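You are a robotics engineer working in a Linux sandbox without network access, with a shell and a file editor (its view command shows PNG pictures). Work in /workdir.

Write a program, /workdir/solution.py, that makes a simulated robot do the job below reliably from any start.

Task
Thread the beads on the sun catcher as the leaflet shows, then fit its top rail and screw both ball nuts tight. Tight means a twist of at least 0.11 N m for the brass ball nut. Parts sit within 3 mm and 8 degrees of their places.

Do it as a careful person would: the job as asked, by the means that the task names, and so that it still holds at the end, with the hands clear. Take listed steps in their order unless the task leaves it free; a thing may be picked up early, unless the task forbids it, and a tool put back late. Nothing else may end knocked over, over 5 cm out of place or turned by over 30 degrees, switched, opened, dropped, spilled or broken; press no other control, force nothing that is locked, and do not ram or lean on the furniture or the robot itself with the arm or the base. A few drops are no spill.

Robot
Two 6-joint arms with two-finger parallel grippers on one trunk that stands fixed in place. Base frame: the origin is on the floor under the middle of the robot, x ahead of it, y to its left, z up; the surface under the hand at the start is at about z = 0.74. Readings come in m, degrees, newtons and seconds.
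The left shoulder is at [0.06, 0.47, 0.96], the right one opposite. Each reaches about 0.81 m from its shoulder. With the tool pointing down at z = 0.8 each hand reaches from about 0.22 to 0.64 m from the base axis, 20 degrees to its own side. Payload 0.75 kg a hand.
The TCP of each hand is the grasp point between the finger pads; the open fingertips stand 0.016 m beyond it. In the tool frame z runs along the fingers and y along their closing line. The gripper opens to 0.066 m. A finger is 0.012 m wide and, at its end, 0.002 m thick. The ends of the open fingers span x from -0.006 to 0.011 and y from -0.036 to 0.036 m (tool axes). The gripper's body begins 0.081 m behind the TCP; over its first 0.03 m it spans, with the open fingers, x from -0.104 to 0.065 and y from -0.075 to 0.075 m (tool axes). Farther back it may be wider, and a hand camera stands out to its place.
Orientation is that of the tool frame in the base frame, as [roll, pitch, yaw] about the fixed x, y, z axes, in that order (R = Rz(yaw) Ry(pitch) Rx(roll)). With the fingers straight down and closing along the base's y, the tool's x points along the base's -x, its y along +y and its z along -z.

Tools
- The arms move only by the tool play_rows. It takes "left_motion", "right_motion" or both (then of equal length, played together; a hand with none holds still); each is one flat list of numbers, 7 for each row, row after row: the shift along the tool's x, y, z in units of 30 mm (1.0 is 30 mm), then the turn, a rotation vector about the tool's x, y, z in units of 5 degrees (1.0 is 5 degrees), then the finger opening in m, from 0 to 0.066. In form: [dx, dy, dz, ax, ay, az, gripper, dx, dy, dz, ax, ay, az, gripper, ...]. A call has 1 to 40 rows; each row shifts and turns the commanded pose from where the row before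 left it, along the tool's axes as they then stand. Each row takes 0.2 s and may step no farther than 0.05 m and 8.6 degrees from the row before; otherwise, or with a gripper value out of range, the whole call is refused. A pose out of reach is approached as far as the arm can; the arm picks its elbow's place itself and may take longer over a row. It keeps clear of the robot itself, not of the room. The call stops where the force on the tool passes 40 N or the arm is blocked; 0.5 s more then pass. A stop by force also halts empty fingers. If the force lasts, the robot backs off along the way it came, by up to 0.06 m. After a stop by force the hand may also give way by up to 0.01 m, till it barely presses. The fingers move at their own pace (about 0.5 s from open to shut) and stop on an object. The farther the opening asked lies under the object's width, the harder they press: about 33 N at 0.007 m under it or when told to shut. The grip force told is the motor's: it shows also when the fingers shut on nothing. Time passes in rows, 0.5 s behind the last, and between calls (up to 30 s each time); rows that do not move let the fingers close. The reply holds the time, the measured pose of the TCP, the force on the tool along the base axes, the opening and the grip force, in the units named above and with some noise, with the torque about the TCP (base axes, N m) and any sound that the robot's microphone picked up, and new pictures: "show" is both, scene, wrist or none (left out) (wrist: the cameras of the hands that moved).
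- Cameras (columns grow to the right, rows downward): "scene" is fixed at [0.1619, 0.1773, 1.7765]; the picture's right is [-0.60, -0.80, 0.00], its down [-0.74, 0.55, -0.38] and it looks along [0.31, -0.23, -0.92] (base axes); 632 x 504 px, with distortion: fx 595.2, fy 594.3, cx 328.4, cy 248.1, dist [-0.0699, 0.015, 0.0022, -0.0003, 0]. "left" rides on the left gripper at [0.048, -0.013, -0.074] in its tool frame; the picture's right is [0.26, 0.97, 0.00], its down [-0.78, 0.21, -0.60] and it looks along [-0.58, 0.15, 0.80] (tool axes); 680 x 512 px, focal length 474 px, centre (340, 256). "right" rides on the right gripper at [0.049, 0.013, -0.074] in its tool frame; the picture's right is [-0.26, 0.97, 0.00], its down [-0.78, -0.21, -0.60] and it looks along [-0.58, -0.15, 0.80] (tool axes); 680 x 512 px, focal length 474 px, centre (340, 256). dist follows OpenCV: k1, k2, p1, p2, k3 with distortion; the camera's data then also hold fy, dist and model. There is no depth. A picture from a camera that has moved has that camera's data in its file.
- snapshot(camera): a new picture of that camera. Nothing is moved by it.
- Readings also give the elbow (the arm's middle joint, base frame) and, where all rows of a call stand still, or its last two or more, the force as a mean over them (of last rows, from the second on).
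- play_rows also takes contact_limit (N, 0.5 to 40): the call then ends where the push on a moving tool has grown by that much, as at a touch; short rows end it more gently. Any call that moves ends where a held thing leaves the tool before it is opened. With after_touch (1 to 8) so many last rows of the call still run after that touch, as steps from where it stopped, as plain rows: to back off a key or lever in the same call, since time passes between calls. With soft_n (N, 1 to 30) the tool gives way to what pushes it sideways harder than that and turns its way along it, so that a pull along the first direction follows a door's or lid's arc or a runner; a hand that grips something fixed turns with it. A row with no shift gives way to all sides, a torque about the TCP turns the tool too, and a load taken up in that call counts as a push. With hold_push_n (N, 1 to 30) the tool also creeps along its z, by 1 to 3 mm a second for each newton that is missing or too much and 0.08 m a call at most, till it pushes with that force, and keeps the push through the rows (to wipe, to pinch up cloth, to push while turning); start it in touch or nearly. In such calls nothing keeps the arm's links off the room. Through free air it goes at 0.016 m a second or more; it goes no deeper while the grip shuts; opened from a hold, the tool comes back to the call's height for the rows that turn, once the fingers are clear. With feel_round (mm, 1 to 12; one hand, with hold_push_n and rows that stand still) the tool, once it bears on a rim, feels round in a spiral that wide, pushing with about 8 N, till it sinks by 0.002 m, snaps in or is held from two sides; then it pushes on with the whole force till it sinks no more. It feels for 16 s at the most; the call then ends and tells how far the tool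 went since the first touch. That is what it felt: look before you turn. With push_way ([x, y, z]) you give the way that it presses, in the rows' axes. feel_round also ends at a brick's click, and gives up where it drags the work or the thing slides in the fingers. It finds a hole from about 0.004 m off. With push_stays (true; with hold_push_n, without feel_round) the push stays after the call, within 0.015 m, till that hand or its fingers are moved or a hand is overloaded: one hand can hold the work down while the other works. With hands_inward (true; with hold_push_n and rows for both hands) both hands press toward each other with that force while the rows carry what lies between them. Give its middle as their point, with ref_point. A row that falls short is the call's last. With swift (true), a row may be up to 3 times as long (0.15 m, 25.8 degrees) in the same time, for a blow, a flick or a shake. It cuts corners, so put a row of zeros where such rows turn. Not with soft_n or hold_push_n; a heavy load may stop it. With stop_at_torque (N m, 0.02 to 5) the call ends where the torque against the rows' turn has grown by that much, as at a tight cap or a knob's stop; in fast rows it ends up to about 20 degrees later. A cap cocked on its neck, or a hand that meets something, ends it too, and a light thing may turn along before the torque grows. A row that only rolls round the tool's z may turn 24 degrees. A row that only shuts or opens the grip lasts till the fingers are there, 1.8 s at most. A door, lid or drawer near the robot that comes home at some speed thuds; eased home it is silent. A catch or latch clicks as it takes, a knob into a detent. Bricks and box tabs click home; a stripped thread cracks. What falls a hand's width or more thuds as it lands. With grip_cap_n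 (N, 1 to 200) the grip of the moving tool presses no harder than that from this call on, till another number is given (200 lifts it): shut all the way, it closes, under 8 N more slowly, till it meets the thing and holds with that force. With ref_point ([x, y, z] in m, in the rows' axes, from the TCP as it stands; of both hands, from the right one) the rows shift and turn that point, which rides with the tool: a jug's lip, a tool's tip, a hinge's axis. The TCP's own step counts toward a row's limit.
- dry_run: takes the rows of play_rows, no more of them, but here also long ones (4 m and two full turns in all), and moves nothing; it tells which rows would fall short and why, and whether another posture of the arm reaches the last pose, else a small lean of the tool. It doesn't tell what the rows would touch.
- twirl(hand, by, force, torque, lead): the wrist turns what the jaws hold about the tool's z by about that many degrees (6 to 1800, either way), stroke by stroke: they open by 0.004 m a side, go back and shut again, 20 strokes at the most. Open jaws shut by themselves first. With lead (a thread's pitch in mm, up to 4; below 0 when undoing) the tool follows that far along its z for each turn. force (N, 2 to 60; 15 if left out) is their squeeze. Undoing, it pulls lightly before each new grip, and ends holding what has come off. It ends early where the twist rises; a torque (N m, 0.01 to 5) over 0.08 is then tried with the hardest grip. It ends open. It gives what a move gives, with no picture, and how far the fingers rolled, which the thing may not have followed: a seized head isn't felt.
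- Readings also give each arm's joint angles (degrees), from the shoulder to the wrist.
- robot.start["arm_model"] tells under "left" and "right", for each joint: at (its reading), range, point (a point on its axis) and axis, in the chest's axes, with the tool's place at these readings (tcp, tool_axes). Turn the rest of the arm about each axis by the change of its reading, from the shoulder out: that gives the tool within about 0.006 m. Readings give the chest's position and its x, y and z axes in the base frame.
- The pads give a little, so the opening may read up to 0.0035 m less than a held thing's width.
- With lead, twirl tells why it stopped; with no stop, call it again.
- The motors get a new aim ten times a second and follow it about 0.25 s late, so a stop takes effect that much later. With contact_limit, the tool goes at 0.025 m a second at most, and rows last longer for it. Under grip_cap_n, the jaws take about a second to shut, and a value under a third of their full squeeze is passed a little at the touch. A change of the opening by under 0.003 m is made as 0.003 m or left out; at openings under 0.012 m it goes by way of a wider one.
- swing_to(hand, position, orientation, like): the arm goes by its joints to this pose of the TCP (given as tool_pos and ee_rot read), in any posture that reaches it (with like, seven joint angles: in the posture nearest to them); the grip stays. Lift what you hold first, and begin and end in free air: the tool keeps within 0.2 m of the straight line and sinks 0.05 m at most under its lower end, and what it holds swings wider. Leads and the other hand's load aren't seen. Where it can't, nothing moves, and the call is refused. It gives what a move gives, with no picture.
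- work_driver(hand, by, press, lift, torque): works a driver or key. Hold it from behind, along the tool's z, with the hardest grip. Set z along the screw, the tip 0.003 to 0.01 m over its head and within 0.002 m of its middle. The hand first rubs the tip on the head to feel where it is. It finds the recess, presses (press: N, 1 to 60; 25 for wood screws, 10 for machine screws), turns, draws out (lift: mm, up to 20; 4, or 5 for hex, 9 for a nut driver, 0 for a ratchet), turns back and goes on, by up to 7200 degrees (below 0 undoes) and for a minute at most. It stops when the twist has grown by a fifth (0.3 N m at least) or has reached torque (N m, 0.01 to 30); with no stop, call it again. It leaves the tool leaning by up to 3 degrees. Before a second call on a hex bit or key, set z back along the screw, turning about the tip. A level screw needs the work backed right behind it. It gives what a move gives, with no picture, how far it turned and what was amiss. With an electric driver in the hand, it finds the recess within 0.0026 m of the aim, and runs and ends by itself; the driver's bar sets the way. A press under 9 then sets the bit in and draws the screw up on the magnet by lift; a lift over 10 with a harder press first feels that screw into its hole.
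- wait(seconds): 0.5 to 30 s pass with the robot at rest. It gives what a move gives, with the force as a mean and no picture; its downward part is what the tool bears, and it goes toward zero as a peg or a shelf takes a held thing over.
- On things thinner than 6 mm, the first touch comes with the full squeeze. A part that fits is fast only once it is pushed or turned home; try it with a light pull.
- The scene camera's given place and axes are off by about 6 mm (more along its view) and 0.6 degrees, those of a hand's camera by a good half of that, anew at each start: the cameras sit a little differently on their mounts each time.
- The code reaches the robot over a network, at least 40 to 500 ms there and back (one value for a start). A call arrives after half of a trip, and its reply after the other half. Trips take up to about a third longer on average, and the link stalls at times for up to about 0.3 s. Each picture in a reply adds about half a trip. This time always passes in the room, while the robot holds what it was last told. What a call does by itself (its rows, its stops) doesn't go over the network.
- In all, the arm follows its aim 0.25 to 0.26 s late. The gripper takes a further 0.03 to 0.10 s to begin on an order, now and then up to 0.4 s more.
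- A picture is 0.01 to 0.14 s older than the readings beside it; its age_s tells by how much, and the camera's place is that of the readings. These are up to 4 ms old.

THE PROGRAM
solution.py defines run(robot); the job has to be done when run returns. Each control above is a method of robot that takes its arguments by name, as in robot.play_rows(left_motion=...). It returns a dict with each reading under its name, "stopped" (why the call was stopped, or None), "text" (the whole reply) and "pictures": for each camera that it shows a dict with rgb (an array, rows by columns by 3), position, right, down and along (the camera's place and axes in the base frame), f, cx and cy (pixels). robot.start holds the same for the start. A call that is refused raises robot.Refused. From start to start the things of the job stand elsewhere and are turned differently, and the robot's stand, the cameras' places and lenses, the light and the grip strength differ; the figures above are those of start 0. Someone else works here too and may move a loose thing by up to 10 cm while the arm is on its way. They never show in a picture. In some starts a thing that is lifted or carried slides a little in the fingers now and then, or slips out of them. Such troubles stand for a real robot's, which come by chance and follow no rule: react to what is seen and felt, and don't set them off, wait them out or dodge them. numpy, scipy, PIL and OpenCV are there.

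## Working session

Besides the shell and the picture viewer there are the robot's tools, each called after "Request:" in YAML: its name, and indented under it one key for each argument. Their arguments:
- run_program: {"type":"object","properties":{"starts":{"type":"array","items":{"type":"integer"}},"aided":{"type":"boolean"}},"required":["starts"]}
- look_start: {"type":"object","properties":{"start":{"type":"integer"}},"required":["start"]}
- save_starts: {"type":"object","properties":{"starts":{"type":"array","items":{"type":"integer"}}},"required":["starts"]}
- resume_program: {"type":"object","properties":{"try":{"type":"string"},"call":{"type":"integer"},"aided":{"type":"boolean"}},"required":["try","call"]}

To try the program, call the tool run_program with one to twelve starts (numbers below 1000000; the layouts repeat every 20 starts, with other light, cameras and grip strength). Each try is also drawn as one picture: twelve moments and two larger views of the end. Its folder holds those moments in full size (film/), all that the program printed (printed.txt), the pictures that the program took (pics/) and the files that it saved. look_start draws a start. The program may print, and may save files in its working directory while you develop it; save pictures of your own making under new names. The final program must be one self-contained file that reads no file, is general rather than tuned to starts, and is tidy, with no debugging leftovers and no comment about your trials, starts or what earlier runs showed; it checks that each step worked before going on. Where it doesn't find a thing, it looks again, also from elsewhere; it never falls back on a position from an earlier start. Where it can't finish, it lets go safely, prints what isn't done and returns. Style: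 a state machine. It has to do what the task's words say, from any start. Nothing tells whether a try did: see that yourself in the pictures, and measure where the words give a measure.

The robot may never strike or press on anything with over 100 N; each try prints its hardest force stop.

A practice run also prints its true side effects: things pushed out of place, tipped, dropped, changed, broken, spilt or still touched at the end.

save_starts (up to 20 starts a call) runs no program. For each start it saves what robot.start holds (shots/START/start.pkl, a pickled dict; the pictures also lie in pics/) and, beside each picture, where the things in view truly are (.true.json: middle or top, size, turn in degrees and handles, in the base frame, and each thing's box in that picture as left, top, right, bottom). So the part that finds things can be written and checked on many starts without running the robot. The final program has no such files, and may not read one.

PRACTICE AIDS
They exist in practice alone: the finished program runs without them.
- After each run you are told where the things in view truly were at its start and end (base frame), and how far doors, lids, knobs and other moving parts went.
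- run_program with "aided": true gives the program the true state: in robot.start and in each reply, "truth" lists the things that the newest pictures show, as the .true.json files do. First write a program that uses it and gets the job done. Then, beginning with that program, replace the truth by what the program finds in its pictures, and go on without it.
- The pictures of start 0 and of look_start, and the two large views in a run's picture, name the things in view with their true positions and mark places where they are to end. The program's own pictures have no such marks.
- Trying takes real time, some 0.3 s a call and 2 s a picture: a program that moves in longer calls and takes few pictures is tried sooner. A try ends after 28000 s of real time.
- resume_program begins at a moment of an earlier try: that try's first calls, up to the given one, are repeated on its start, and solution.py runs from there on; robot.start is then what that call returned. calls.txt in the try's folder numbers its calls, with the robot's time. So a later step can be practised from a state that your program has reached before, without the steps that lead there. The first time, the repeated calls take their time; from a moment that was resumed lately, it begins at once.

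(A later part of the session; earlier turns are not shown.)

```bash
cd /workdir && cat src/c_vision.py
```

```text
# ------------------------------------------------------------------ vision

class View:
    """One picture of a hand camera, with the camera's and the tool's pose."""

    def __init__(self, arm, picture):
        self.arm, self.joints, self.opening = arm, arm.joints, arm.opening
        self.rgb = np.ascontiguousarray(picture["rgb"])
        self.image = self.rgb.astype(np.float32)
        self.size = np.array(self.rgb.shape[1::-1])
        self.focal = picture["f"]
        self.centre = np.array([picture["cx"], picture["cy"]]) - 0.5
        self.locate()
        self.blocked = np.zeros(self.rgb.shape[:2], np.uint8)
        for finger in finger_shape(self.opening, -52):
            self.block(self.tool.out(finger.points))
        for side in (1, -1):
            knuckle = slab((50, 50, 20), -52, 0) + [-2 * MM, side * (self.opening / 2 + 31 * MM), 0]
            self.block(self.tool.out(knuckle))

    def locate(self):
        """Takes the poses from the arm's calibration as it now stands."""
        self.tool = self.arm.tool_at(self.joints)
        self.camera = self.tool @ self.arm.mount()

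    def block(self, points, margin=2):
        """Marks the picture of a convex body as hidden."""
        hull = cv2.convexHull(np.clip(self.project(points), -5000, 5000).astype(np.float32)).round().astype(np.int32)
        cv2.fillConvexPoly(self.blocked, hull, 1)
        cv2.polylines(self.blocked, [hull], True, 1, 2 * margin + 1)

    def project(self, points):
        local = self.camera.into(points)
        return local[..., :2] / np.maximum(local[..., 2:], 2 * MM) * self.focal + self.centre

    def ray(self, pixel):
        return unit(self.camera.R @ np.r_[(np.asarray(pixel) - self.centre) / self.focal, 1.0])

    def on_level(self, pixel, z):
        ray = self.ray(pixel)
        return self.camera.p + ray * (z - self.camera.p[2]) / min(ray[2], -1e-3)

    def sample(self, layer, pixels):
        """A layer's values at an array of pixels."""
        shape = pixels.shape[:-1]
        grid = pixels.reshape(-1, shape[-1], 2).astype(np.float32)
        values = cv2.remap(layer, grid, None, cv2.INTER_LINEAR, borderMode=cv2.BORDER_REPLICATE)
        return values.reshape(shape + layer.shape[2:])

    def table_colour(self):
        """The colour that the table's wood has in this picture."""
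        colours = self.image[::6, ::6][self.blocked[::6, ::6] == 0]
        r, g, b = colours.T
        wood = colours[(g > 0.78 * r) & (g < r) & (b > 0.65 * g) & (b < 0.92 * g) & (g > 100)]
        return np.median(wood, axis=0) if len(wood) > 100 else np.array([205.0, 180.0, 145.0])

    def shows(self, pixels):
        """Which pixels lie in the picture and aren't hidden."""
        inside = np.all((pixels > 2) & (pixels < self.size - 3), axis=-1)
        at = np.clip(pixels.round(), 0, self.size - 1).astype(int)
        return inside & (self.blocked[at[..., 1], at[..., 0]] == 0)


Outline = namedtuple("Outline", "points pixels normals piece")
Fit = namedtuple("Fit", "pose info found expected")


def outline_of(view, shape, pose, gap):
    """Samples, gap pixels apart, of the edges that a shape should show in a view."""
    eye = pose.into(view.camera.p)
    parts, hulls = [], {}
    for index, solid in enumerate(shape):
        if not solid.sight[0] < unit(eye - solid.points.mean(axis=0))[2] <= solid.sight[1]:
            continue
        points = solid.points
        depth = view.camera.into(pose.out(points))[:, 2]
        if depth.max() < 20 * MM:
            continue
        if depth.min() < 10 * MM:
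            near, far = depth < 10 * MM, np.argmax(depth)
            share = (10 * MM - depth[near]) / (depth[far] - depth[near])
            points = points.copy()
            points[near] += (points[far] - points[near]) * share[:, None]
            depth = np.maximum(depth, 10 * MM)
        pixels = view.project(pose.out(points))
        corners = cv2.convexHull(pixels.astype(np.float32), returnPoints=False)[:, 0]
        following = np.roll(corners, -1)
        sides = pixels[following] - pixels[corners]
        spans = np.maximum(length(sides), 1e-9)
        normals = np.c_[sides[:, 1], -sides[:, 0]] / spans[:, None]
        if solid.hides:
            hulls[index] = normals, np.sum(pixels[corners] * normals, axis=1), depth.min()
        run = np.r_[0, np.cumsum(spans)]
        marks = np.arange(gap / 2, run[-1], gap)
        k = np.searchsorted(run, marks) - 1
        share = (marks - run[k]) / spans[k]
        a, b = corners[k], following[k]
        deep = share * depth[a] / (share * depth[a] + (1 - share) * depth[b])
        spots = points[a] + (points[b] - points[a]) * deep[:, None]
        rows = np.c_[spots, pixels[a] + sides[k] * share[:, None], normals[k], np.full(len(k), index)]
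        parts.append(rows[spots[:, 2] > solid.trust])
    rows = np.vstack(parts) if parts else np.zeros((0, 8))
    rows = rows[view.shows(rows[:, 3:5])]
    flat = np.array([solid.mark for solid in shape])
    for index, (normals, offsets, nearest) in hulls.items():
        outside = np.max(rows[:, 3:5] @ normals.T - offsets, axis=1) > 2.5
        in_front = view.camera.into(pose.out(rows[:, :3]))[:, 2] < nearest
        rows = rows[outside | in_front | (rows[:, 7] == index) | flat[rows[:, 7].astype(int)]]
    return Outline(rows[:, :3], rows[:, 3:5], rows[:, 5:7], rows[:, 7].astype(int))


def find_edges(view, shape, outline, reach):
    """The best edge within reach pixels of each sample, and its weight."""
    steps = np.arange(-reach - 3, reach + 3.01, 0.5)
    along = outline.normals[:, ::-1] * [-1, 1]
    line = outline.pixels[:, None] + outline.normals[:, None] * steps[:, None]
    colours = sum(view.sample(view.image, line + along[:, None] * side) for side in (-1.2, 0, 1.2)) / 3
    tones = np.array([solid.tone for solid in shape])[outline.piece]
    kernel = np.array([[0.35, 0.8, 1, 0.7, 0, -0.7, -1, -0.8, -0.35]]) / 2.85
    fall = cv2.filter2D(np.einsum("nsc,nc->ns", colours, tones), -1, kernel)[:, 5:-5]
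    steps = steps[5:-5]
    best = np.argmax(fall[:, 1:-1] * np.exp(-0.5 * (steps[1:-1] / reach) ** 2), axis=1) + 1
    before, peak, after = (fall[np.arange(len(best)), best + k] for k in (-1, 0, 1))
    offset = steps[best] + 0.25 * np.clip((before - after) / np.minimum(before - 2 * peak + after, -1e-6), -1, 1)
    edges = outline.pixels + outline.normals * offset[:, None]
    good = (peak >= before) & (peak >= after) & (peak > 8) & view.shows(edges)
    return edges, good * np.clip(peak / 30, 0, 1)


def fit_shape(view, shape, prior, covariance, reaches, start=None, gap=4.0):
    """Fits a shape's pose to the edges in a view, given a prior pose and its covariance.

    found and expected count, per piece, the samples that met an edge and those in view.
    A seventh unknown lets all edges lie a little outside or inside the outline.
    """
    stiffness = np.zeros((7, 7))
    stiffness[:6, :6], stiffness[6, 6] = np.linalg.inv(covariance), 1 / 0.3 ** 2
    step = np.r_[prior.step_to(start) if start else np.zeros(6), 0.0]
    for reach in reaches:
        outline = outline_of(view, shape, prior.nudged(step[:6]), gap)
        if not len(outline.piece):
            return Fit(prior, np.zeros((6, 6)), *np.zeros((2, len(shape))))
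        edges, weights = find_edges(view, shape, outline, reach)
        for round_ in range(4):
            pose = prior.nudged(step[:6])
            scale = max(0.7, reach / (1.5 + 1.3 * round_))
            points = pose.out(outline.points)
            local = view.camera.into(points)
            miss = np.sum((view.project(points) - edges) * outline.normals, axis=1) + step[6]
            slope = np.c_[outline.normals, -np.sum(outline.normals * local[:, :2], axis=1) / local[:, 2]]
            slope = slope * (view.focal / local[:, 2:]) @ view.camera.R.T
            rates = np.c_[np.radians(np.cross(points - pose.p, slope)), slope * MM, np.ones(len(miss))]
            weight = weights / (1 + (miss / scale) ** 2) ** 2 / (1.5 * scale) ** 2
            info = rates.T @ (rates * weight[:, None])
            step -= np.linalg.solve(info + stiffness, rates.T @ (weight * miss) + stiffness @ step)
    info = info[:6, :6] - np.outer(info[:6, 6], info[6, :6]) / (info[6, 6] + stiffness[6, 6])
    found = np.bincount(outline.piece, (weights > 0) & (abs(miss) < 1.3), len(shape))
    return Fit(prior.nudged(step[:6]), info, found, np.bincount(outline.piece, minlength=len(shape)))


def support(fit, pieces=slice(None), least=12):
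    """The share of a fit's visible outline that lies on edges."""
    return fit.found[pieces].sum() / max(fit.expected[pieces].sum(), least)


def level_grid(x_range, y_range, z, cell):
    x, y = np.meshgrid(np.arange(*x_range, cell), np.arange(*y_range, cell), indexing="ij")
    return np.stack([x, y, np.full_like(x, z)], axis=-1)


def box_kernel(size, yaw, cell, extent):
    """A picture of a rectangle of this size, turned by yaw, with soft edges."""
    n = int(extent / cell)
    offsets = level_grid((-n, n + 1), (-n, n + 1), 0.0, 1.0) * cell @ turn_z(yaw)
    depth = np.min(np.array(size) / 2 - abs(offsets[..., :2]), axis=-1)
    return np.clip(depth / cell + 0.5, 0, 1).astype(np.float32)


class Plan:
    """What some views show at one height, as seen from above. Colours are told in shares of the table's."""

    # Lowest and highest hue, least saturation and least brightness.
    PAINTS = {"red": (-14, 13, 0.33, 0.45), "orange": (17, 31, 0.62, 0.62), "gold": (35, 58, 0.52, 0.3),
              "green": (90, 160, 0.25, 0.15), "blue": (200, 245, 0.3, 0.15), "purple": (255, 305, 0.22, 0.15)}

    def __init__(self, views, z, cell=2 * MM, x_range=(0.14, 0.78), y_range=(-0.66, 0.52)):
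        self.cell, self.grid = cell, level_grid(x_range, y_range, z, cell)
        pixels = [view.project(self.grid) for view in views]
        self.shown = np.array([view.shows(at) for view, at in zip(views, pixels)])
        self.seen = self.shown.any(axis=0)
        colours = np.float32([view.sample(cv2.GaussianBlur(view.image, (0, 0), 1.0), at) / view.table_colour()
                              for view, at in zip(views, pixels)])
        self.r, self.g, self.b = np.moveaxis(colours, -1, 0)
        hsv = [cv2.cvtColor(layer * np.float32([0.8, 0.7, 0.55]), cv2.COLOR_RGB2HSV) for layer in colours]
        hue, self.saturation, self.value = np.moveaxis(hsv, -1, 0)
        self.hue = (hue + 30) % 360 - 30

    def share(self, masks):
        """For each cell, the share of the views that show it in which it is masked."""
        return np.float32((masks & self.shown).sum(axis=0) / np.maximum(self.shown.sum(axis=0), 1))

    @property
    def walnut(self):
        r, g, b = self.r, self.g, self.b
        return (g < 0.76) & (r > 1.07 * g) & (r < 1.7 * g) & (b > 0.7 * g) & (r > 0.2)

    def painted(self, paint):
        low, high, saturation, value = self.PAINTS[paint]
        return self.shown & (self.hue > low) & (self.hue < high) & (self.saturation > saturation) & (self.value > value)

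    def density(self, paint):
        """How much of a bead-sized patch around each cell has this paint."""
        return cv2.GaussianBlur(self.share(self.painted(paint)), (0, 0), 6 * MM / self.cell)

    def boxes(self, masks, size, yaws, rim, count=1):
        """The likeliest poses of a rectangle that the masks fill, with none of them in a rim around it."""
        evidence = (2 * self.share(masks) - 1) * self.seen
        extent = length(np.add(size, 2 * rim)) / 2
        scores = []
        for yaw in yaws:
            inner = box_kernel(size, yaw, self.cell, extent)
            band = box_kernel(np.add(size, 2 * rim), yaw, self.cell, extent) - inner
            scores.append(cv2.filter2D(evidence, -1, inner / inner.sum() - 0.6 * band / band.sum(),
                                       borderType=cv2.BORDER_CONSTANT))
        scores, poses = np.array(scores), []
        while len(poses) < count and scores.max() > 0.55:
            k, i, j = np.unravel_index(np.argmax(scores), scores.shape)
            poses.append(upright(self.grid[i, j], yaws[k]))
            scores[:, length(self.grid - self.grid[i, j]) < 0.06] = 0
        return poses
```

```bash
cd /workdir && cat src/d_arm.py
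```

```text
# -------------------------------------------------------------------- arms

class Link:
    """The robot and its newest reply."""

    def __init__(self, robot):
        self.robot, self.reply = robot, robot.start

    def call(self, control, **arguments):
        try:
            self.reply = getattr(self.robot, control)(**arguments)
        except self.robot.Refused as refusal:
            raise Trouble(f"{control} was refused: {refusal}") from refusal
        return self.reply


class Arm:
    """One arm, moved and read in true coordinates.

    errors holds what separates the readings from the truth: six joint offsets,
    the shoulder's shift, and the camera's turn and shift on its mount.
    """

    ERROR_SPREAD = np.array([1.0, 0.4, 0.4, 2.5, 2.5, 2.0, 6, 6, 3, 0.5, 0.5, 0.5, 4, 4, 4])
    LOW = np.array([-110, -35, 33, -120, 14, -171])
    HIGH = np.array([110, 68, 150, 120, 121, 171])
    SAG = np.array([0, 0.6, 0.3, 0, 0.1, 0])
    WIDE = 0.066
    REACH = 0.585

    def __init__(self, link, side):
        self.link, self.side = link, side
        start = link.reply
        self.linkage = Linkage(start["arm_model"][side], np.array(start["chest position"]))
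        self.errors = np.zeros(15)
        self.command, self.grip, self.offsets = self.reading, self.WIDE, []
        place = self.linkage.shoulder * [1, 0.88, 1] + [0.27, 0, 0.05]
        self.home = Pose(place, pointing(self.bearing(place)))
        picture = start["pictures"][side]
        axes = Rotation.from_matrix(np.c_[picture["right"], picture["down"], picture["along"]]).as_matrix()
        self.given_mount = self.reading.inverse() @ Pose(np.array(picture["position"]), axes)

    def read(self, name):
        return self.link.reply[f"{self.side}_{name}"]

    @property
    def reading(self):
        return Pose(np.array(self.read("tool_pos")), Rotation.from_euler("xyz", self.read("ee_rot"), True).as_matrix())

    @property
    def joints(self):
        return self.linkage.inverse(self.reading)

    @property
    def opening(self):
        return self.read("opening")

    @property
    def tool(self):
        return self.tool_at(self.joints)

    @property
    def aim(self):
        """Where the tool should come to rest, unloaded, under the present command."""
        return self.tool_at(self.linkage.inverse(self.command) + self.SAG)

    def tool_at(self, joints):
        return self.linkage.forward(joints + self.errors[:6]).shifted(self.errors[6:9] * MM)

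    def joints_for(self, pose):
        return self.linkage.inverse(pose.shifted(-self.errors[6:9] * MM)) - self.errors[:6]

    def mount(self):
        return self.given_mount.nudged(self.errors[9:])

    def ease(self, pose):
        """How many degrees the nearest joint keeps from its limit; below 0 out of reach."""
        q = self.joints_for(pose)
        return min(np.min(q - self.LOW), np.min(self.HIGH - q))

    def bearing(self, point):
        return heading(point - self.linkage.shoulder)

    def reachable(self, pose):
        """A pose, drawn in a little where the arm wouldn't reach it."""
        wrist = pose.backed(Linkage.HAND).p - self.linkage.shoulder - self.errors[6:9] * MM
        excess = length(wrist[:2]) - np.sqrt(self.REACH ** 2 - wrist[2] ** 2)
        return pose.shifted(-unit(wrist * [1, 1, 0]) * np.clip(excess, 0, 0.05))

    def above(self, pose):
        return self.reachable(pose.shifted(UP * max(SAFE - pose.p[2], 0)))

    def behind(self, pose):
        """The pose from which to look at what the fingers would hold at a pose."""
        return self.reachable(pose.backed(0.055))

    def aimed_at(self, point, azimuth, tilt, distance):
        """The tool pose from which the camera has a point in the clear part of its picture."""
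        axes, mount = pointing(azimuth, tilt), self.mount()
        return Pose(point - axes @ (mount.p + unit(np.array([-0.46, 0, 0.89])) * distance), axes)

    def way(self, a, b, step):
        """Joint angles along the straight way from pose a to pose b."""
        qa, qb = self.joints_for(a), self.joints_for(b)
        twist = turn_of(b.R @ a.R.T)
        by_joints = length(twist) > 25
        angle = max(length(twist), by_joints * np.max(abs(qb - qa)[3:]))
        count = int(np.ceil(max(length(b.p - a.p) / step, angle / min(7.0, 700 * step), 1e-6)))
        way = []
        for share in np.arange(1, count + 1) / count:
            between = qa + (qb - qa) * share
            axes = self.tool_at(between).R if by_joints else turn(twist * share) @ a.R
            q = self.joints_for(Pose(a.p + (b.p - a.p) * share, axes))
            way.append(q if q[2] > min(qa[2], qb[2], 26) - 1 else between)
        return way

    def rows_to(self, command):
        """Rows from the commanded pose to a new one."""
        twist = turn_of(self.command.R.T @ command.R)
        shift = command.p - self.command.p
        count = int(max(length(shift) / 0.049, length(twist) / 8.5)) + 1
        rows = [[*(shift / count @ self.command.R @ turn(twist * k / count) / 0.03), *(twist / count / 5), self.grip]
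                for k in range(count)]
        self.command = command
        return rows

    def still(self, count):
        return [[0.0] * 6 + [self.grip]] * count

    def play(self, rows, **options):
        """Plays rows; returns why they stopped short, or None."""
        for first in range(0, len(rows), 40):
            motion = [float(value) for row in rows[first:first + 40] for value in row]
            reply = self.link.call("play_rows", **{f"{self.side}_motion": motion}, **options)
            short = any("out of reach" in name for name in reply)
            if reply["stopped"] or short:
                self.command = self.reading
                return reply["stopped"] or "out of reach"
        return None

    def move(self, *poses, step=0.035, rest=1, grip=None, **options):
        """Goes straight from pose to pose, to within some millimetres; returns why it stopped short, or None."""
        self.grip, self.offsets = self.grip if grip is None else grip, []
        here, rows = self.aim, []
        for pose in poses:
            for q in self.way(here, pose, step):
                rows += self.rows_to(self.linkage.forward(q - self.SAG))
            here = pose
            rows += self.still(rest if pose is poses[-1] else 1)
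        return self.play(rows, **options)

    def go(self, *poses, **options):
        """A move that has to run to its end."""
        stopped = self.move(*poses, **options)
        if stopped:
            raise Trouble(f"the {self.side} arm stopped: {stopped}")

    def shift(self, *ways, step=0.02, rest=0, **options):
        """Shifts the commanded pose without turning it; returns why it stopped short, or None."""
        rows = []
        for way in ways:
            count = int(length(way) / step) + 1
            for _ in range(count):
                rows += self.rows_to(self.command.shifted(way / count))
            rows += self.still(rest if way is ways[-1] else 1)
        return self.play(rows, **options)

    def hover(self, point, tolerance):
        """Brings the TCP over a point, and no more than 3 mm under or 1.3 mm over its height.

        The joints stick and slip, so small corrections are no use. The arm comes down again
        and again by the same way, each time aimed off by the mean of its offsets so far.
        """
        axes = turn_z(self.bearing(point))
        for attempt in range(18):
            leeway = tolerance * (1 + attempt / 18)
            miss = (self.tool.p - point) @ axes
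            if self.offsets and length(miss[:2]) < leeway and miss[2] > -3 * MM:
                if miss[2] < 1.3 * MM:
                    break
                turning, ways = False, [-UP * miss[2]]
            else:
                turning = not self.offsets or bool(abs(miss[1]) > 0.7 * leeway)
                if self.offsets:
                    offset = np.mean([offset for offset, _ in self.offsets[-4:]], axis=0)
                    offset[1] = np.mean([offset[1] for offset, turned in self.offsets if turned][-4:])
                else:
                    offset = (self.tool.p - self.command.p) @ axes - [0, 0, 4 * MM]
                run_up = axes @ [0, 12 * MM * turning, 20 * MM]
                way = ((point + UP * 0.7 * MM - self.command.p) @ axes - offset) * [1, turning, 1]
                ways = [axes @ way + run_up, -run_up]
            stopped = self.shift(*ways, step=0.012)
            if stopped:
                raise Trouble(f"the {self.side} arm stopped: {stopped}")
            self.offsets.append(((self.tool.p - self.command.p) @ axes, turning))
        note("hover", attempt, miss / MM)  # DEV

    def sink(self, z, press=5 * MM):
        """Goes straight down to a height, with the command at most press lower; returns the height that is left."""
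        budget = self.tool.p[2] - z + press
        for extra in (1.5 * MM, 1 * MM, 1 * MM, 1 * MM):
            way = min(self.tool.p[2] - z + extra, budget)
            if way < extra + 1 * MM:
                break
            budget -= way
            if self.shift(-UP * way, step=0.006):
                break
        return self.tool.p[2] - z

    def rise_to(self, z):
        """Goes straight up or down under a load, which the soft joints take up only bit by bit."""
        for _ in range(10):
            miss = z - self.tool.p[2]
            if abs(miss) < 2 * MM or self.shift(UP * np.clip(miss + np.sign(miss) * 2 * MM, -0.02, 0.02), step=0.005):
                break

    def twist(self, turns):
        """Turns the commanded pose about the TCP by a vector in the base's axes."""
        return self.play(self.rows_to(Pose(self.command.p, turn(turns) @ self.command.R)))

    @property
    def rolled(self):
        """The last joint's angle, counted as a nut is tightened."""
        return self.linkage.sense * self.joints[5]

    def roll(self, angle, rest=1, **options):
        """Rolls the tool about its own axis; returns why it stopped short, or None."""
        count, command, before = int(abs(angle) / 22) + 1, self.command, self.rolled
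        self.command = Pose(command.p, command.R @ turn_z(angle))
        stopped = self.play([[0.0] * 5 + [angle / count / 5, self.grip]] * count + self.still(rest), **options)
        if stopped:
            self.play(self.rows_to(Pose(command.p, command.R @ turn_z(self.rolled - before))))
        return stopped

    def swing_to(self, pose):
        """Goes by the joints; afterwards the commanded pose is known exactly."""
        command = self.linkage.forward(self.joints_for(pose))
        angles = Rotation.from_matrix(command.R).as_euler("xyz", True)
        reply = self.link.call("swing_to", hand=self.side, position=command.p.tolist(), orientation=angles.tolist())
        self.command = self.reading if reply["stopped"] else command

    def set_grip(self, opening, rest=3, **options):
        self.grip = opening
        return self.play(self.still(rest), **options)

    def look(self):
        """The picture that came with the last move, or else a new one."""
        if self.side not in (self.link.reply.get("pictures") or {}):
            self.play(self.still(1), show="wrist")
        return View(self, self.link.reply["pictures"][self.side])


class Calibration:
    """A Kalman filter over both arms' errors and the frame's place (x, y in mm) and yaw."""

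    PER_PICTURE = spread(0.06, 0.2)

    def __init__(self, arms):
        self.arms = arms
        self.place, self.shape = np.array([450.0, -70.0, 0.0]), FRAME
        self.reset()

    def reset(self):
        self.covariance = np.diag(np.r_[Arm.ERROR_SPREAD, Arm.ERROR_SPREAD, 200, 200, 30] ** 2)

    def refine(self, finger_views, frame_views):
        """Goes through all pictures once more, now from a nearly right state."""
        errors = np.concatenate([arm.errors / arm.ERROR_SPREAD ** 2 for arm in self.arms])
        self.reset()
        for view in finger_views:
            self.see_fingers(view)
        for view in frame_views:
            self.see_frame(view, (6, 4, 2.5, 2.5))
        self.shift(-self.covariance[:, :30] @ errors)

    @property
    def frame(self):
        return upright([*self.place[:2] * MM, TABLE], self.place[2])

    def put_frame(self, pose, shift, yaw):
        """Takes the frame to be at a new pose, known to so many mm and degrees."""
        self.place = np.r_[pose.p[:2] / MM, self.place[2] + wrap(heading(pose.R[:, 0]) - self.place[2], 180)]
        self.covariance[30:], self.covariance[:, 30:] = 0, 0
        self.loosen_frame(shift, yaw)

    def loosen_frame(self, shift, yaw):
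        self.covariance[30:, 30:] += np.diag(np.square([shift, shift, yaw]))

    def shift(self, change):
        for index, arm in enumerate(self.arms):
            arm.errors = arm.errors + change[15 * index:15 * index + 15]
        self.place = self.place + change[30:]

    def absorb(self, view, shape, pose_of, accept, reaches, start=None):
        """Fits a shape whose pose follows from the state, and updates the state if accept(fit)."""
        def seen():
            return (view.arm.tool_at(view.joints) @ view.arm.mount()).inverse() @ pose_of()

        view.locate()
        prior = view.camera @ seen()
        rates = np.zeros((6, 33))
        first = 15 * self.arms.index(view.arm)
        for index in [*range(first, first + 15), 30, 31, 32]:
            change = np.eye(33)[index] * 0.01
            self.shift(change)
            rates[:, index] = prior.step_to(view.camera @ seen()) / 0.01
            self.shift(-change)
        covariance = rates @ self.covariance @ rates.T + self.PER_PICTURE
        fit = fit_shape(view, shape, prior, covariance, reaches, start)
        if not accept(fit):
            return None
        stiffness = np.linalg.inv(covariance)
        gain = self.covariance @ rates.T
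        self.shift(gain @ stiffness @ prior.step_to(fit.pose))
        self.covariance -= gain @ (stiffness - stiffness @ np.linalg.solve(stiffness + fit.info, stiffness)) @ gain.T
        view.locate()
        return fit

    def see_fingers(self, view):
        """Ties the camera's mount to the fingertips; returns whether they were found."""
        shape = finger_shape(view.opening)
        view.locate()
        view.blocked[:] = 0
        edges = cv2.GaussianBlur(view.image, (0, 0), 2.5) @ np.float32(TONES["dark"])
        outline = outline_of(view, shape, view.tool, 6)
        shifts = np.array([(x, y, z) for x in range(-12, 13, 2) for y in range(-12, 13, 2) for z in range(-12, 13, 3)])
        shifts = shifts * MM @ view.camera.R.T
        pixels = view.project(view.tool.out(outline.points) + shifts[:, None])
        contrast = view.sample(edges, pixels - 4 * outline.normals) - view.sample(edges, pixels + 4 * outline.normals)
        start = view.tool.shifted(shifts[np.argmax(np.minimum(contrast, 50).sum(axis=1))])
        fit = self.absorb(view, shape, lambda: view.arm.tool_at(view.joints),
                          lambda fit: min(support(fit, 0), support(fit, 1)) > 0.6, (10, 6, 4, 2.5, 2.5), start)
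        return fit is not None

    def see_frame(self, view, reaches=(10, 6, 4, 2.5, 2.5), least=50, start=None):
        """Updates the state from the frame's picture; returns whether it was found."""
        def accept(fit):
            return support(fit, slice(1, None), least) > 0.55 and support(fit, least=least) > 0.55

        return self.absorb(view, self.shape, lambda: self.frame, accept, reaches, start) is not None

    def find_frame(self, view, moved):
        """Searches a whole picture for the frame, which has either moved or is where the other arm saw it."""
        place, covariance = self.place, self.covariance.copy()
        plan = Plan([view], TABLE + BASE[2] * MM, 5 * MM)
        for box in plan.boxes(plan.walnut, np.array(BASE[:2]) * MM, np.arange(-90, 90, 4), 28 * MM, 5):
            start = upright([*box.p[:2], TABLE], place[2] + wrap(heading(box.R[:, 0]) - place[2], 180))
            if moved:
                self.put_frame(start, 30, 8)
            if self.see_frame(view, (24, 16, 12, 8, 6, 4, 2.5, 2.5), 100, start):
                return True
            self.place, self.covariance = place, covariance.copy()
        return False
```

```bash
cd /workdir && cat src/e_parts.py src/f_room.py
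```

```text
# ------------------------------------------------------------------- parts

def balls_along(a, b, radius):
    """Balls (x, y, z, radius) that cover a stick from a to b."""
    count = int(length(np.subtract(b, a)) / max(radius, 3 * MM)) + 2
    return np.c_[np.linspace(a, b, count), np.full(count, radius)]


def placed(balls, pose):
    return np.c_[pose.out(balls[:, :3]), balls[:, 3]]


def frame_balls(rods=RODS):
    sticks = ([((-99, y, 11), (99, y, 11), 13) for y in (-24, 0, 24)]
              + [((x, 0, 22), (x, 0, ROD_TOP - 2), 2) for x in rods]
              + [((x, 0, 22), (x, 0, STUD_TOP - 4), 5) for x in POSTS])
    return np.vstack([balls_along(np.array(a) * MM, np.array(b) * MM, r * MM) for a, b, r in sticks])


class Part:
    """A bead, a nut or the rail."""

    def __init__(self, kind, pose):
        self.kind, self.pose, self.shape = kind, pose, SHAPES[kind]
        self.points = np.vstack([solid.points for solid in self.shape if not solid.mark])
        self.holes = np.array([solid.mark for solid in self.shape])
        self.width = 2 * self.points[:, 1].max()

    def __str__(self):
        return self.kind if self.kind in ("nut", "rail") else f"{self.kind} bead"

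    @property
    def balls(self):
        if self.kind == "rail":
            return np.vstack([balls_along([-0.097, y, 0], [0.097, y, 0], 5.5 * MM) for y in (-6 * MM, 6 * MM)])
        if self.kind == "nut":
            return np.array([[0, 0, 3.5, 9.1], [0, 0, -6, 9.1]]) * MM
        return np.array([[0, 0, 0, self.width / 2]])

    @property
    def cover(self):
        """The part where it is, as a coarse solid that only hides other outlines."""
        points = self.points if self.kind == "rail" else self.points[::5]
        return Solid(self.pose.out(points * 1.04), (0, 0, 0), trust=np.inf)

    @property
    def stands(self):
        return angle_between(self.pose.axis, UP) < 20

    def resting(self, point, axes, floor):
        """Its pose over a point when it rests on a floor with these axes."""
        return Pose(np.r_[point[:2], floor - np.min(self.points @ axes[2])], axes)

    def righted(self, pose):
        """The same pose, told with z upward where the part is alike both ways round."""
        flip = pose.axis[2] < 0 and self.kind != "nut"
        return Pose(pose.p, pose.R * [1, -1, -1]) if flip else pose

    def fit(self, view, prior, covariance, reaches=(12, 7, 4, 2.5, 2.5)):
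        """A fit of the part and its merit; a hole counts more, as it tells most about the axis.

        A small part that looks a little larger than expected is not taken to be nearer.
        """
        doubt = np.r_[0, 0, 0, prior.p - view.camera.p] / MM * (0.003 if self.kind == "rail" else 0.025)
        wider = covariance + np.outer(doubt, doubt)
        fit = fit_shape(view, self.shape, prior, wider, reaches, gap=3.0)
        pose = prior.nudged(covariance @ np.linalg.solve(wider, prior.step_to(fit.pose)))
        return fit._replace(pose=pose), (1.5 * fit.found - 0.5 * fit.expected) @ (1 + self.holes)

    def best_fit(self, view, guesses, covariance):
        return max((self.fit(view, guess, covariance) for guess in guesses), key=lambda fit: fit[1])

    def centre_on_paint(self, view, floor):
        """The middle of the nearest patch of its colour, or None."""
        x, y = self.pose.p[:2]
        plan = Plan([view], floor + 11 * MM, MM, (x - 0.035, x + 0.035), (y - 0.035, y + 0.035))
        density = plan.density("gold" if self.kind in ("nut", "yellow") else self.kind)
        nearness = np.exp(-0.5 * (length(plan.grid - self.pose.p) / 0.02) ** 2)
        best = np.unravel_index(np.argmax(density * nearness), density.shape)
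        return plan.grid[best] if density[best] > 0.2 else None

    def locate(self, view, floor):
        """Finds the part near its last place, however it lies on the floor; returns whether it is there."""
        if self.kind == "rail":
            axes = turn_z(heading(self.pose.R[:, 0]))
            guesses = [self.resting(self.pose.p + axes @ [x * MM, y * MM, 0], axes, floor)
                       for x in (-5, 0, 5) for y in (-4, 0, 4)]
            self.pose = self.best_fit(view, guesses, spread((1, 1, 3), (4, 4, 1)))[0].pose
            return self.track(view, floor)
        middle = self.centre_on_paint(view, floor)
        if middle is None:
            return False
        leans, yaws = ((93,), range(0, 360, 20)) if self.kind == "nut" else ((56, 90, 124), range(0, 180, 30))
        lies = [np.eye(3), turn_y(180), self.pose.R] + [turn_z(yaw) @ turn_y(lean) for lean in leans for yaw in yaws]
        guesses = [self.resting(middle, axes, floor) for axes in lies]
        guesses += [guesses[0].shifted(turn_z(yaw) @ [3 * MM, 0, 0]) for yaw in range(0, 360, 90)]
        self.pose = self.best_fit(view, guesses, spread(10, (4, 4, 1)))[0].pose
        return self.track(view, floor)

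    def track(self, view, floor):
        """Refines the pose of a part on the floor; returns whether it is still there."""
        axes, turns = self.pose.R, 6
        if angle_between(self.righted(self.pose).axis, UP) < 14:
            axes, turns = turn_z(heading(axes[:, 0])), (0.3, 0.3, 2)
        prior = self.resting(self.pose.p, axes, floor)
        fit, _ = self.fit(view, prior, spread(turns, (2, 2, 0.7)), (8, 5, 3, 2.5))
        self.pose = self.righted(fit.pose)
        note("track", str(self), self.pose.p / MM, round(angle_between(self.pose.axis, UP)), fit.found, fit.expected, pose=self.pose, kind=self.kind)  # DEV
        return support(fit, least=60) > 0.4


# -------------------------------------------------------------------- room

def hand_pieces(opening):
    """The fingers, their knuckles, the camera and the gripper's body as convex pieces in the tool's axes."""
    knuckles = [slab((36, 44, 36), -64, 0) + [2 * MM, side * (opening / 2 + 26 * MM), 0] for side in (1, -1)]
    camera = slab((26, 60, 26), -80, 0) + [52 * MM, 0, 0]
    body = slab((169, 150, 150), -156, 0) - [19.5 * MM, 0, 0]
    return [finger.points for finger in finger_shape(opening, -50)] + knuckles + [camera, body]


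@lru_cache(maxsize=None)
def hand_faces(opening):
    """The hand's corners and its pieces' face planes, with the room that the bulky pieces should keep."""
    hulls = [ConvexHull(piece) for piece in hand_pieces(opening)]
    extra = [0, 0, 4 * MM, 4 * MM, 4 * MM, 6 * MM]
    corners = np.vstack([np.c_[hull.points[hull.vertices], [room] * len(hull.vertices)] for hull, room in zip(hulls, extra)])
    return corners, [np.unique(hull.equations.round(6), axis=0) - [0, 0, 0, room] for hull, room in zip(hulls, extra)]


def clearance(tool, opening, balls):
    """How far a hand stays from some balls; its fingertips may come close to the table."""
    corners, pieces = hand_faces(round(opening, 3))
    local = tool.into(balls[:, :3])
    gaps = [np.min(np.max(local @ faces[:, :3].T + faces[:, 3], axis=1) - balls[:, 3]) for faces in pieces]
    bulky = corners[corners[:, 3] > 0]
    return min(*gaps, np.min(tool.out(bulky[:, :3])[:, 2] - bulky[:, 3]) - FELT)


class Room:
    """What is known of the things on the table."""

    TRAYS = ((0.168, 0.22), (0.24, 0.24))
    LEAFLET = (0.42, 0.32, 67)

    def __init__(self, calibration):
        self.calibration = calibration
        self.loose, self.mounted = [], []
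        self.trays, self.leaflet, self.near_edge = [], None, None
        self.fixtures = np.zeros((0, 4))

    @property
    def frame(self):
        return self.calibration.frame

    def mount(self, part, step):
        """Notes a part as sitting on the frame, in whose axes its pose is then told."""
        part.pose = upright([step.x * MM, 0, step.z * MM])
        self.mounted = [other for other in self.mounted if other is not part] + [part]
        self.calibration.shape = self.frame_shape(self.mounted)

    @staticmethod
    def frame_shape(parts):
        studs = FRAME[-2:]
        if any(part.kind == "rail" for part in parts):
            bare = [x for x in POSTS if not any(part.kind == "nut" and part.pose.p[0] * x > 0 for part in parts)]
            studs = [stud_shape(x, RAIL_TOP, "light")._replace(mark=True) for x in bare]
        return FRAME[:-2] + studs + [part.cover for part in parts]

    def floor(self, point):
        inside = [np.all(abs(tray.into(point)[:2]) < np.array(size) / 2) for tray, size in self.trays]
        return FELT if any(inside) else TABLE

    def balls(self, without=None, frame=None, rods=RODS):
        """Everything on the table but one part, as balls."""
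        frame = frame or self.frame
        return np.vstack([self.fixtures, placed(frame_balls(rods), frame)]
                         + [placed(part.balls, frame @ part.pose) for part in self.mounted if part is not without]
                         + [placed(part.balls, part.pose) for part in self.loose if part is not without])

    def free_spots(self, arm, part):
        """Places for a part, on the table or in a tray, with room around them; the handiest for this arm first."""
        spots = level_grid((self.near_edge + 0.06, 0.6), (-0.5, 0.4), TABLE + 15 * MM, 0.015).reshape(-1, 3)
        balls = self.balls(part)
        room = np.min(cdist(spots, balls[:, :3]) - balls[:, 3], axis=1)
        reach = length((spots - arm.linkage.shoulder)[:, :2])
        cost = length(spots - part.pose.p) + 2 * abs(reach - 0.4) - 4 * np.minimum(room, 0.05)
        return [spots[k] for k in np.argsort(cost) if room[k] > 0.028 and 0.27 < reach[k] < 0.54]

    def hide_frame(self, view):
        for solid in self.calibration.shape:
            view.block(self.frame.out(solid.points), 4)

    def hide_leaflet(self, view):
        width, height, slope = self.LEAFLET
        top = height * np.array([np.cos(np.radians(slope)), 0, np.sin(np.radians(slope))])
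        view.block(self.leaflet.out([np.add(corner, [0, side * width / 2, 0])
                                     for corner in ([0, 0, 0], top, [0.2, 0, 0]) for side in (1, -1)]))

    def find_fixtures(self, views):
        """Finds both trays, the leaflet and the table's near edge."""
        plan = Plan(views, TABLE + 6 * MM)
        pale = (plan.g > 1.035 * plan.r) & (plan.g > 0.6)
        y = plan.grid[..., 1] - self.frame.p[1]
        self.trays, sticks = [], []
        for size, side in zip(self.TRAYS, (1, -1)):
            for tray in plan.boxes(pale & (y * side > 0), np.subtract(size, 0.02), np.r_[-12:13, 78:103], 20 * MM):
                self.trays.append((tray, size))
                corners = tray.out((np.r_[size, 0] / 2 - [5 * MM, 5 * MM, -1.5 * MM]) * [[1, 1, 1], [1, -1, 1], [-1, -1, 1], [-1, 1, 1]])
                sticks += [balls_along(a, b, 5 * MM) for a, b in zip(corners, np.roll(corners, 1, axis=0))]
        printed = (plan.b > 1.1 * plan.r) | plan.walnut
        behind = plan.grid[..., 0] > max([tray.p[0] + size[0] / 2 for tray, size in self.trays], default=0) - 0.04
        width, height, slope = self.LEAFLET
        strips = plan.boxes(printed & behind, (0.05, width), np.r_[-16:17], 30 * MM)
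        if len(self.trays) < 2 or not strips:
            raise Trouble("the trays or the leaflet aren't to be seen")
        bright = plan.share(plan.g > 0.7)[:, abs(y[0]) < 0.35].sum(axis=1)
        rows = plan.grid[:, 0, 0]
        off_table = (bright < 0.5 * plan.seen[:, abs(y[0]) < 0.35].sum(axis=1) + 10) & (rows < self.frame.p[0])
        self.near_edge = np.max(rows[off_table], initial=rows[0])
        self.leaflet = Pose(strips[0].out([-0.025, 0, -6 * MM]), strips[0].R)
        for up in np.arange(0, height, 12 * MM):
            middle = turn_y(-slope) @ [up, 0, -10 * MM]
            sticks.append(balls_along(*self.leaflet.out([middle + [0, side * width / 2, 0] for side in (1, -1)]), 14 * MM))
        self.fixtures = np.vstack(sticks)

    def survey(self, views, least=0.3):
        """Replaces what is known of the loose parts wherever these views show the table."""
        for view in views:
            self.hide_frame(view)
        if self.leaflet is None:
            self.find_fixtures(views)
        for view in views:
            self.hide_leaflet(view)
        plan = Plan(views, TABLE + 13 * MM, x_range=(self.near_edge, 0.78))
        found = []
        if not any(part.kind == "rail" for part in self.mounted):
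            rails = plan.boxes(plan.walnut, np.array(RAIL[:2]) * MM, np.arange(-90, 90, 2), 10 * MM)
            found += [Part("rail", pose) for pose in rails]
        paints = list(Plan.PAINTS)
        density = np.array([plan.density(paint) for paint in paints])
        while density.max() > least:
            k, i, j = np.unravel_index(np.argmax(density), density.shape)
            away = length(plan.grid - plan.grid[i, j])
            kind = paints[k]
            if kind == "gold":
                kind = "nut" if np.median(plan.hue[plan.painted(kind) & (away < 10 * MM)]) < 41.5 else "yellow"
            found.append(Part(kind, upright(plan.grid[i, j])))
            density[:, away < 17 * MM] = 0
            density[k, away < 20 * MM] = 0
        shown = plan.grid[plan.seen]
        self.loose = found + [part for part in self.loose if length(shown - part.pose.p).min() > 12 * MM]
```

```bash
cd /workdir && cat src/g_plans.py
```

```text
# ------------------------------------------------------------------- plans

PAD = np.array([3.6, 0, 10]) * MM  # The middle of the finger pads, in the tool's axes.
NUT_HOLD = np.array([0.6, 0, 8.5]) * MM  # A nut is held close to the tool's axis.
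PLUMB = -26  # At this tilt the camera looks straight down on what the pads hold.
ROD_HOLD = ROD_TOP - 12  # The height at which the frame is carried by its middle rod, in mm.


class Grip(namedtuple("Grip", "azimuth tilt opening hold", defaults=(PAD,))):
    """A way to hold a thing: the tool's direction, the opening before it shuts, and the held point in its axes."""

    @property
    def axes(self):
        return pointing(self.azimuth, self.tilt)

    def at(self, point):
        return Pose(point - self.axes @ self.hold, self.axes)


def cheapest(options, extra=lambda option: 0.0):
    """The best of some (cost, option) pairs, where an extra cost is slow to reckon; (inf, None) if none will do."""
    best = np.inf, None
    for cost, option in sorted(options, key=lambda pair: pair[0]):
        if cost >= best[0]:
            break
        cost += extra(option)
        if cost < best[0]:
            best = cost, option
    return best


def strain(arm, poses, opening, balls):
    """A cost for a stretched arm and for little room around the hand; infinite where it won't do."""
    if any(arm.ease(pose) < 2 for pose in poses):
        return np.inf
    gap = np.inf
    for pose in poses:
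        gap = min(gap, clearance(pose, opening, balls))
        if gap < 0.5 * MM:
            return np.inf
    return 3 * max(0, 5 - gap / MM) ** 2 + max(0, 62 - arm.joints_for(poses[0])[2]) / 2


def grip_strain(arm, grip, point, balls):
    """The strain of coming to a point with a grip, and of leaving upward."""
    pose = grip.at(point)
    back = arm.behind(pose)
    way = [pose, back, arm.above(back), arm.above(pose), arm.reachable(pose.shifted(UP * 0.04)),
           arm.reachable(back.shifted(UP * 0.04))]
    return strain(arm, way, grip.opening, balls)


def best_grip(arm, point, width, tilt, balls, hold=PAD, azimuths=None):
    """The best grip at one tilt for a thing of this width, from any side or from the given ones."""
    bearing = arm.bearing(point)
    azimuths = bearing + np.arange(-160, 161, 10) if azimuths is None else azimuths
    grips = [(abs(wrap(azimuth - bearing)) / 15 + cost, Grip(azimuth, tilt, width + spare * MM, hold))
             for azimuth in azimuths for spare, cost in ((14, 0), (9, 12))]
    return cheapest(grips, lambda grip: grip_strain(arm, grip, point, balls))


def frame_path(start, goal):
    """Poses from one place of the frame to another; it begins to turn once it is under way."""
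    yaw = heading(start.R[:, 0])
    change = wrap(heading(goal.R[:, 0]) - yaw)
    count = int(max(length(goal.p - start.p) / 0.03, abs(change) / 10)) + 2
    return [upright(start.p + (goal.p - start.p) * share, yaw + change * max(0, (share - 0.25) / 0.75))
            for share in np.arange(1, count + 1) / count]


def base_gap(middles, yaw, balls):
    """How far the frame's base stays from some balls, seen from above, for one or more places."""
    offsets = (balls[:, :3] - np.reshape(middles, (-1, 1, 3))) @ turn_z(yaw)
    return np.min(length(np.maximum(abs(offsets[..., :2]) - np.array(BASE[:2]) * MM / 2, 0)) - balls[:, 3], axis=1)


Pick = namedtuple("Pick", "arm part grip")
Turn = namedtuple("Turn", "grip spot axes")
Carry = namedtuple("Carry", "arm grip goal lift")


class Planner:
    """Chooses grips and places. Each method returns (cost, choice), or (inf, None)."""

    def __init__(self, room, arms):
        self.room, self.arms = room, arms
        self.left, self.right = arms

    def any_grip(self, arm, part, balls=None, tilts=(20, 30, 10, 0, 40, -15, 48, -28)):
        """Some grip by which an arm can look at a part and take it."""
        balls = self.room.balls(part) if balls is None else balls
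        for rank, tilt in enumerate(tilts):
            cost, grip = best_grip(arm, part.pose.p, part.width, tilt, balls)
            if grip:
                return cost + 5 * rank, grip
        return np.inf, None

    def threading(self, arm, bead, x):
        """The grips, at one tilt, to take a standing bead and to bring it to the rod at x.

        The camera is unsure of a bead's distance, which does no harm where it looks straight down the hole.
        """
        tip = self.room.frame.out([x * MM, 0, ROD_TOP * MM])
        at_bead, at_rod = self.room.balls(bead), self.room.balls(rods=[rod for rod in RODS if rod != x])
        options = []
        for tilt in sorted(range(-40, 41, 5), key=lambda tilt: abs(tilt - PLUMB)):
            if 1.5 * abs(tilt - PLUMB) > cheapest(options)[0]:
                break
            cost, over_rod = best_grip(arm, tip + UP * 5 * MM, bead.width, tilt, at_rod)
            if over_rod:
                more, grip = best_grip(arm, bead.pose.p, bead.width, tilt, at_bead)
                options.append((cost + more + 1.5 * abs(tilt - PLUMB), (grip, over_rod)))
        return cheapest(options)

    def railing(self, arm, rail):
        """The grips, at one tilt, to take the rail by its middle and to bring it over the frame."""
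        frame, hold = self.room.frame, np.array([3.6, 0, 12.3]) * MM
        balls, options = self.room.balls(rail), []
        for tilt in (0, 10, -10, 20, -20):
            (cost, grip), (more, over_frame) = (
                best_grip(arm, point, rail.width, tilt, near, hold, heading(pose.R[:, 0]) + np.array([0, 180]))
                for point, pose, near in ((rail.pose.p, rail.pose, balls),
                                          (frame.out([0, 0, STUD_TOP * MM]), frame, self.room.balls(rail, rods=()))))
            options.append((cost + more + abs(tilt), (grip, over_frame)))
        return cheapest(options)

    def screwing(self, arm, nut, x):
        """Upright grips with the nut on the tool's axis, so that rolling the tool turns it."""
        hold, top = NUT_HOLD, self.room.frame.out([x * MM, 0, (STUD_TOP + NUT / 2) * MM])
        cost, grip = best_grip(arm, nut.pose.p, nut.width, 0, self.room.balls(nut), hold)
        wound_back = arm.bearing(top) + np.array([140, 110, 80])
        more, over_stud = best_grip(arm, top, nut.width, 0, self.room.balls(nut), hold, wound_back)
        return cheapest([(cost + more, (grip, over_stud))])

    def mounting(self, arm, part, step):
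        """The grips to take a standing part and to bring it to its place."""
        if part.kind == "rail":
            return self.railing(arm, part)
        return (self.screwing if part.kind == "nut" else self.threading)(arm, part, step.x)

    def setting_down(self, arm, part, tilt, rise, azimuths=None):
        """A free spot, and tool axes at a tilt, to set a part down whose middle ends rise above the floor."""
        balls = self.room.balls(part)
        options = []
        for rank, spot in enumerate(self.room.free_spots(arm, part)[:60]):
            if rank > cheapest(options)[0]:
                break
            point = np.r_[spot[:2], self.room.floor(spot) + rise]
            cost, grip = best_grip(arm, point, part.width, tilt, balls, azimuths=azimuths)
            options += [(cost + rank, (point, grip.axes))] if grip else []
        return cheapest(options)

    def standing_up(self, arm, part):
        """Takes a lying part at one tilt and sets it down at another, so that it stands."""
        balls, rise = self.room.balls(part), part.points[:, 2].max()
        places = {}

        def place(tilt):
            if tilt not in places:
                places[tilt] = self.setting_down(arm, part, tilt, rise)
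            return places[tilt]

        options = []
        for axis in (part.pose.axis, -part.pose.axis)[:1 if part.kind == "nut" else 2]:
            lean = angle_between(axis, UP)
            for first in (-32, -25, -15, 0, 15, 30, 40, 48):
                for sense in (1, -1):
                    last = int(np.clip(5 * round((first + sense * lean) / 5), -32, 50))
                    left = abs(lean - abs(last - first))
                    if left < 19:
                        azimuths = heading(axis * sense) + np.array([0, -8, 8])
                        options.append((left + max(abs(first - 9), abs(last - 9)) / 4, (first, last, azimuths)))
        best = np.inf, None
        for cost, (first, last, azimuths) in sorted(options, key=lambda pair: pair[0]):
            for rank, azimuth in enumerate(azimuths):
                more, grip = best_grip(arm, part.pose.p, part.width, first, balls, azimuths=[azimuth])
                total = cost + more + 15 * (rank > 0)
                if total < best[0] and total + place(last)[0] < best[0]:
                    best = total + place(last)[0], Turn(grip, *place(last)[1])
        return best

    def moving(self, arm, part, handy):
        """Takes a part as it lies and sets it down, turned about the upright, where handy(part) costs least."""
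        balls = self.room.balls(part)
        across = None if part.stands else heading(part.pose.axis) + np.array([0, 180, -15, 15, 165, 195])
        cost, grip = cheapest([(cost + abs(tilt - 10) / 4, grip) for tilt in range(-30, 46, 5) for cost, grip in
                               [best_grip(arm, part.pose.p, part.width, tilt, balls, azimuths=across)]])
        if not grip:
            return np.inf, None
        pose, rise = part.pose, part.pose.p[2] - self.room.floor(part.pose.p)
        options = []
        for spot in self.room.free_spots(arm, part)[:40:4]:
            point = np.r_[spot[:2], self.room.floor(spot) + rise]
            for azimuth in arm.bearing(point) + np.arange(-150, 151, 30):
                turned = grip._replace(azimuth=azimuth)
                if grip_strain(arm, turned, point, balls) < 30:
                    part.pose = Pose(point, turned.axes @ grip.axes.T @ pose.R)
                    options.append((handy(part)[0], Turn(grip, point, turned.axes)))
                    part.pose = pose
            if cheapest(options)[0] < 60:
                break
        return cheapest(options)

    def reach_cost(self, middles, yaw):
        """How badly the arms have to stretch to work on the frame at some places."""
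        def farthest(arm, xs):
            spots = np.reshape(middles, (-1, 1, 3)) + np.outer(xs, turn_z(yaw)[:, 0]) * MM
            return length((spots - arm.linkage.shoulder)[..., :2]).max(axis=1) / MM

        posts, rods = farthest(self.right, POSTS), farthest(self.left, RODS)
        cost = np.maximum(posts - 505, 0) ** 2 / 40 + np.maximum(rods - 640, 0) ** 2 / 50
        return np.where((posts < 562) & (rods < 700), cost, np.inf)

    def crowding(self, frame):
        """How hard the loose parts near the frame are to take with the frame at a place."""
        near = [part for part in self.room.loose if part.kind != "rail" and length(part.pose.p - frame.p) < 0.2]
        costs = [min(self.any_grip(arm, part, self.room.balls(part, frame))[0]
                     for arm in ([self.right] if part.kind == "nut" else self.arms)) for part in near]
        return sum(min(cost / 3, 150) for cost in costs)

    def carrying(self, goal):
        """The arm, grip and lift to carry the frame to a goal."""
        start, others = self.room.frame, self.room.balls(frame=upright([0, 0, 0]))
        path = frame_path(start, goal)
        low, high = others[abs(others[:, 2] - TABLE) < 0.045], others[others[:, 2] > TABLE + 0.03]
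        gaps = [min(base_gap(pose.p, heading(pose.R[:, 0]), balls)[0] for pose in path) for balls in (low, high)]
        if gaps[1] < 8 * MM:
            return np.inf, None
        lift = 0.014 if gaps[0] > 8 * MM else 0.042
        point, balls = start.p + UP * ROD_HOLD * MM, self.room.balls(rods=(RODS[0], RODS[2]))
        change = wrap(heading(goal.R[:, 0]) - heading(start.R[:, 0]))

        def effort(choice):
            arm, grip = choice
            way = [(pose @ start.inverse() @ grip.at(point)).shifted(UP * (lift + 0.035)) for pose in path]
            return grip_strain(arm, grip, point, balls) + strain(arm, way, 0.0, others)

        choices = [(abs(tilt - 20) / 3 + max(abs(twist), abs(end)) / 5, (arm, Grip(arm.bearing(point) + twist, tilt, 0.022)))
                   for arm in self.arms for tilt in range(0, 46, 5) for twist in range(-100, 101, 10)
                   for end in [wrap(arm.bearing(point) + twist + change - arm.bearing(goal.p))]]
        cost, choice = cheapest(choices, effort)
        return (cost + 20 * (lift > 0.02), Carry(*choice, goal, lift)) if choice else (np.inf, None)

    def frame_place(self):
        """A way to carry the frame to a free place where both arms can work on it."""
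        start, others = self.room.frame, self.room.balls(frame=upright([0, 0, 0]))
        others = others[(abs(others[:, 2] - TABLE) < 0.04) & (abs(others[:, 1] + 0.06) < 0.3)]
        grid = level_grid((0.26, 0.5), (-0.2, 0.06), TABLE, 5 * MM).reshape(-1, 3)
        places = []
        for change in range(-110, 111, 5):
            yaw = heading(start.R[:, 0]) + change
            margins = grid[:, 0] - abs(turn_z(yaw)[0, :2]) @ BASE[:2] * MM / 2 - self.room.near_edge
            middles = grid[(self.reach_cost(grid, yaw) < np.inf) & (margins > 5 * MM)]
            margins = margins[(self.reach_cost(grid, yaw) < np.inf) & (margins > 5 * MM)]
            gaps = base_gap(middles, yaw, others)
            costs = (self.reach_cost(middles, yaw) + np.maximum(30 - gaps / MM, 0) ** 2 / 8 + abs(change) / 6
                     + np.maximum(35 - margins / MM, 0) ** 2 / 25 + 60 * length(middles - start.p))
            places += [(cost, middle, yaw) for cost, middle, gap in zip(costs, middles, gaps) if gap > 10 * MM]
        tried, best = [], (np.inf, None)
        for cost, middle, yaw in sorted(places, key=lambda place: place[0]):
            if len(tried) == 25 or cost >= best[0]:
                break
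            if all(length(middle - other) / 0.02 + abs(yaw - turned) / 20 > 1 for other, turned in tried):
                tried.append((middle, yaw))
                more, carry = self.carrying(upright(middle, yaw))
                if cost + more < best[0]:
                    best = cheapest([best, (cost + more + self.crowding(carry.goal), carry)])
        return best
```

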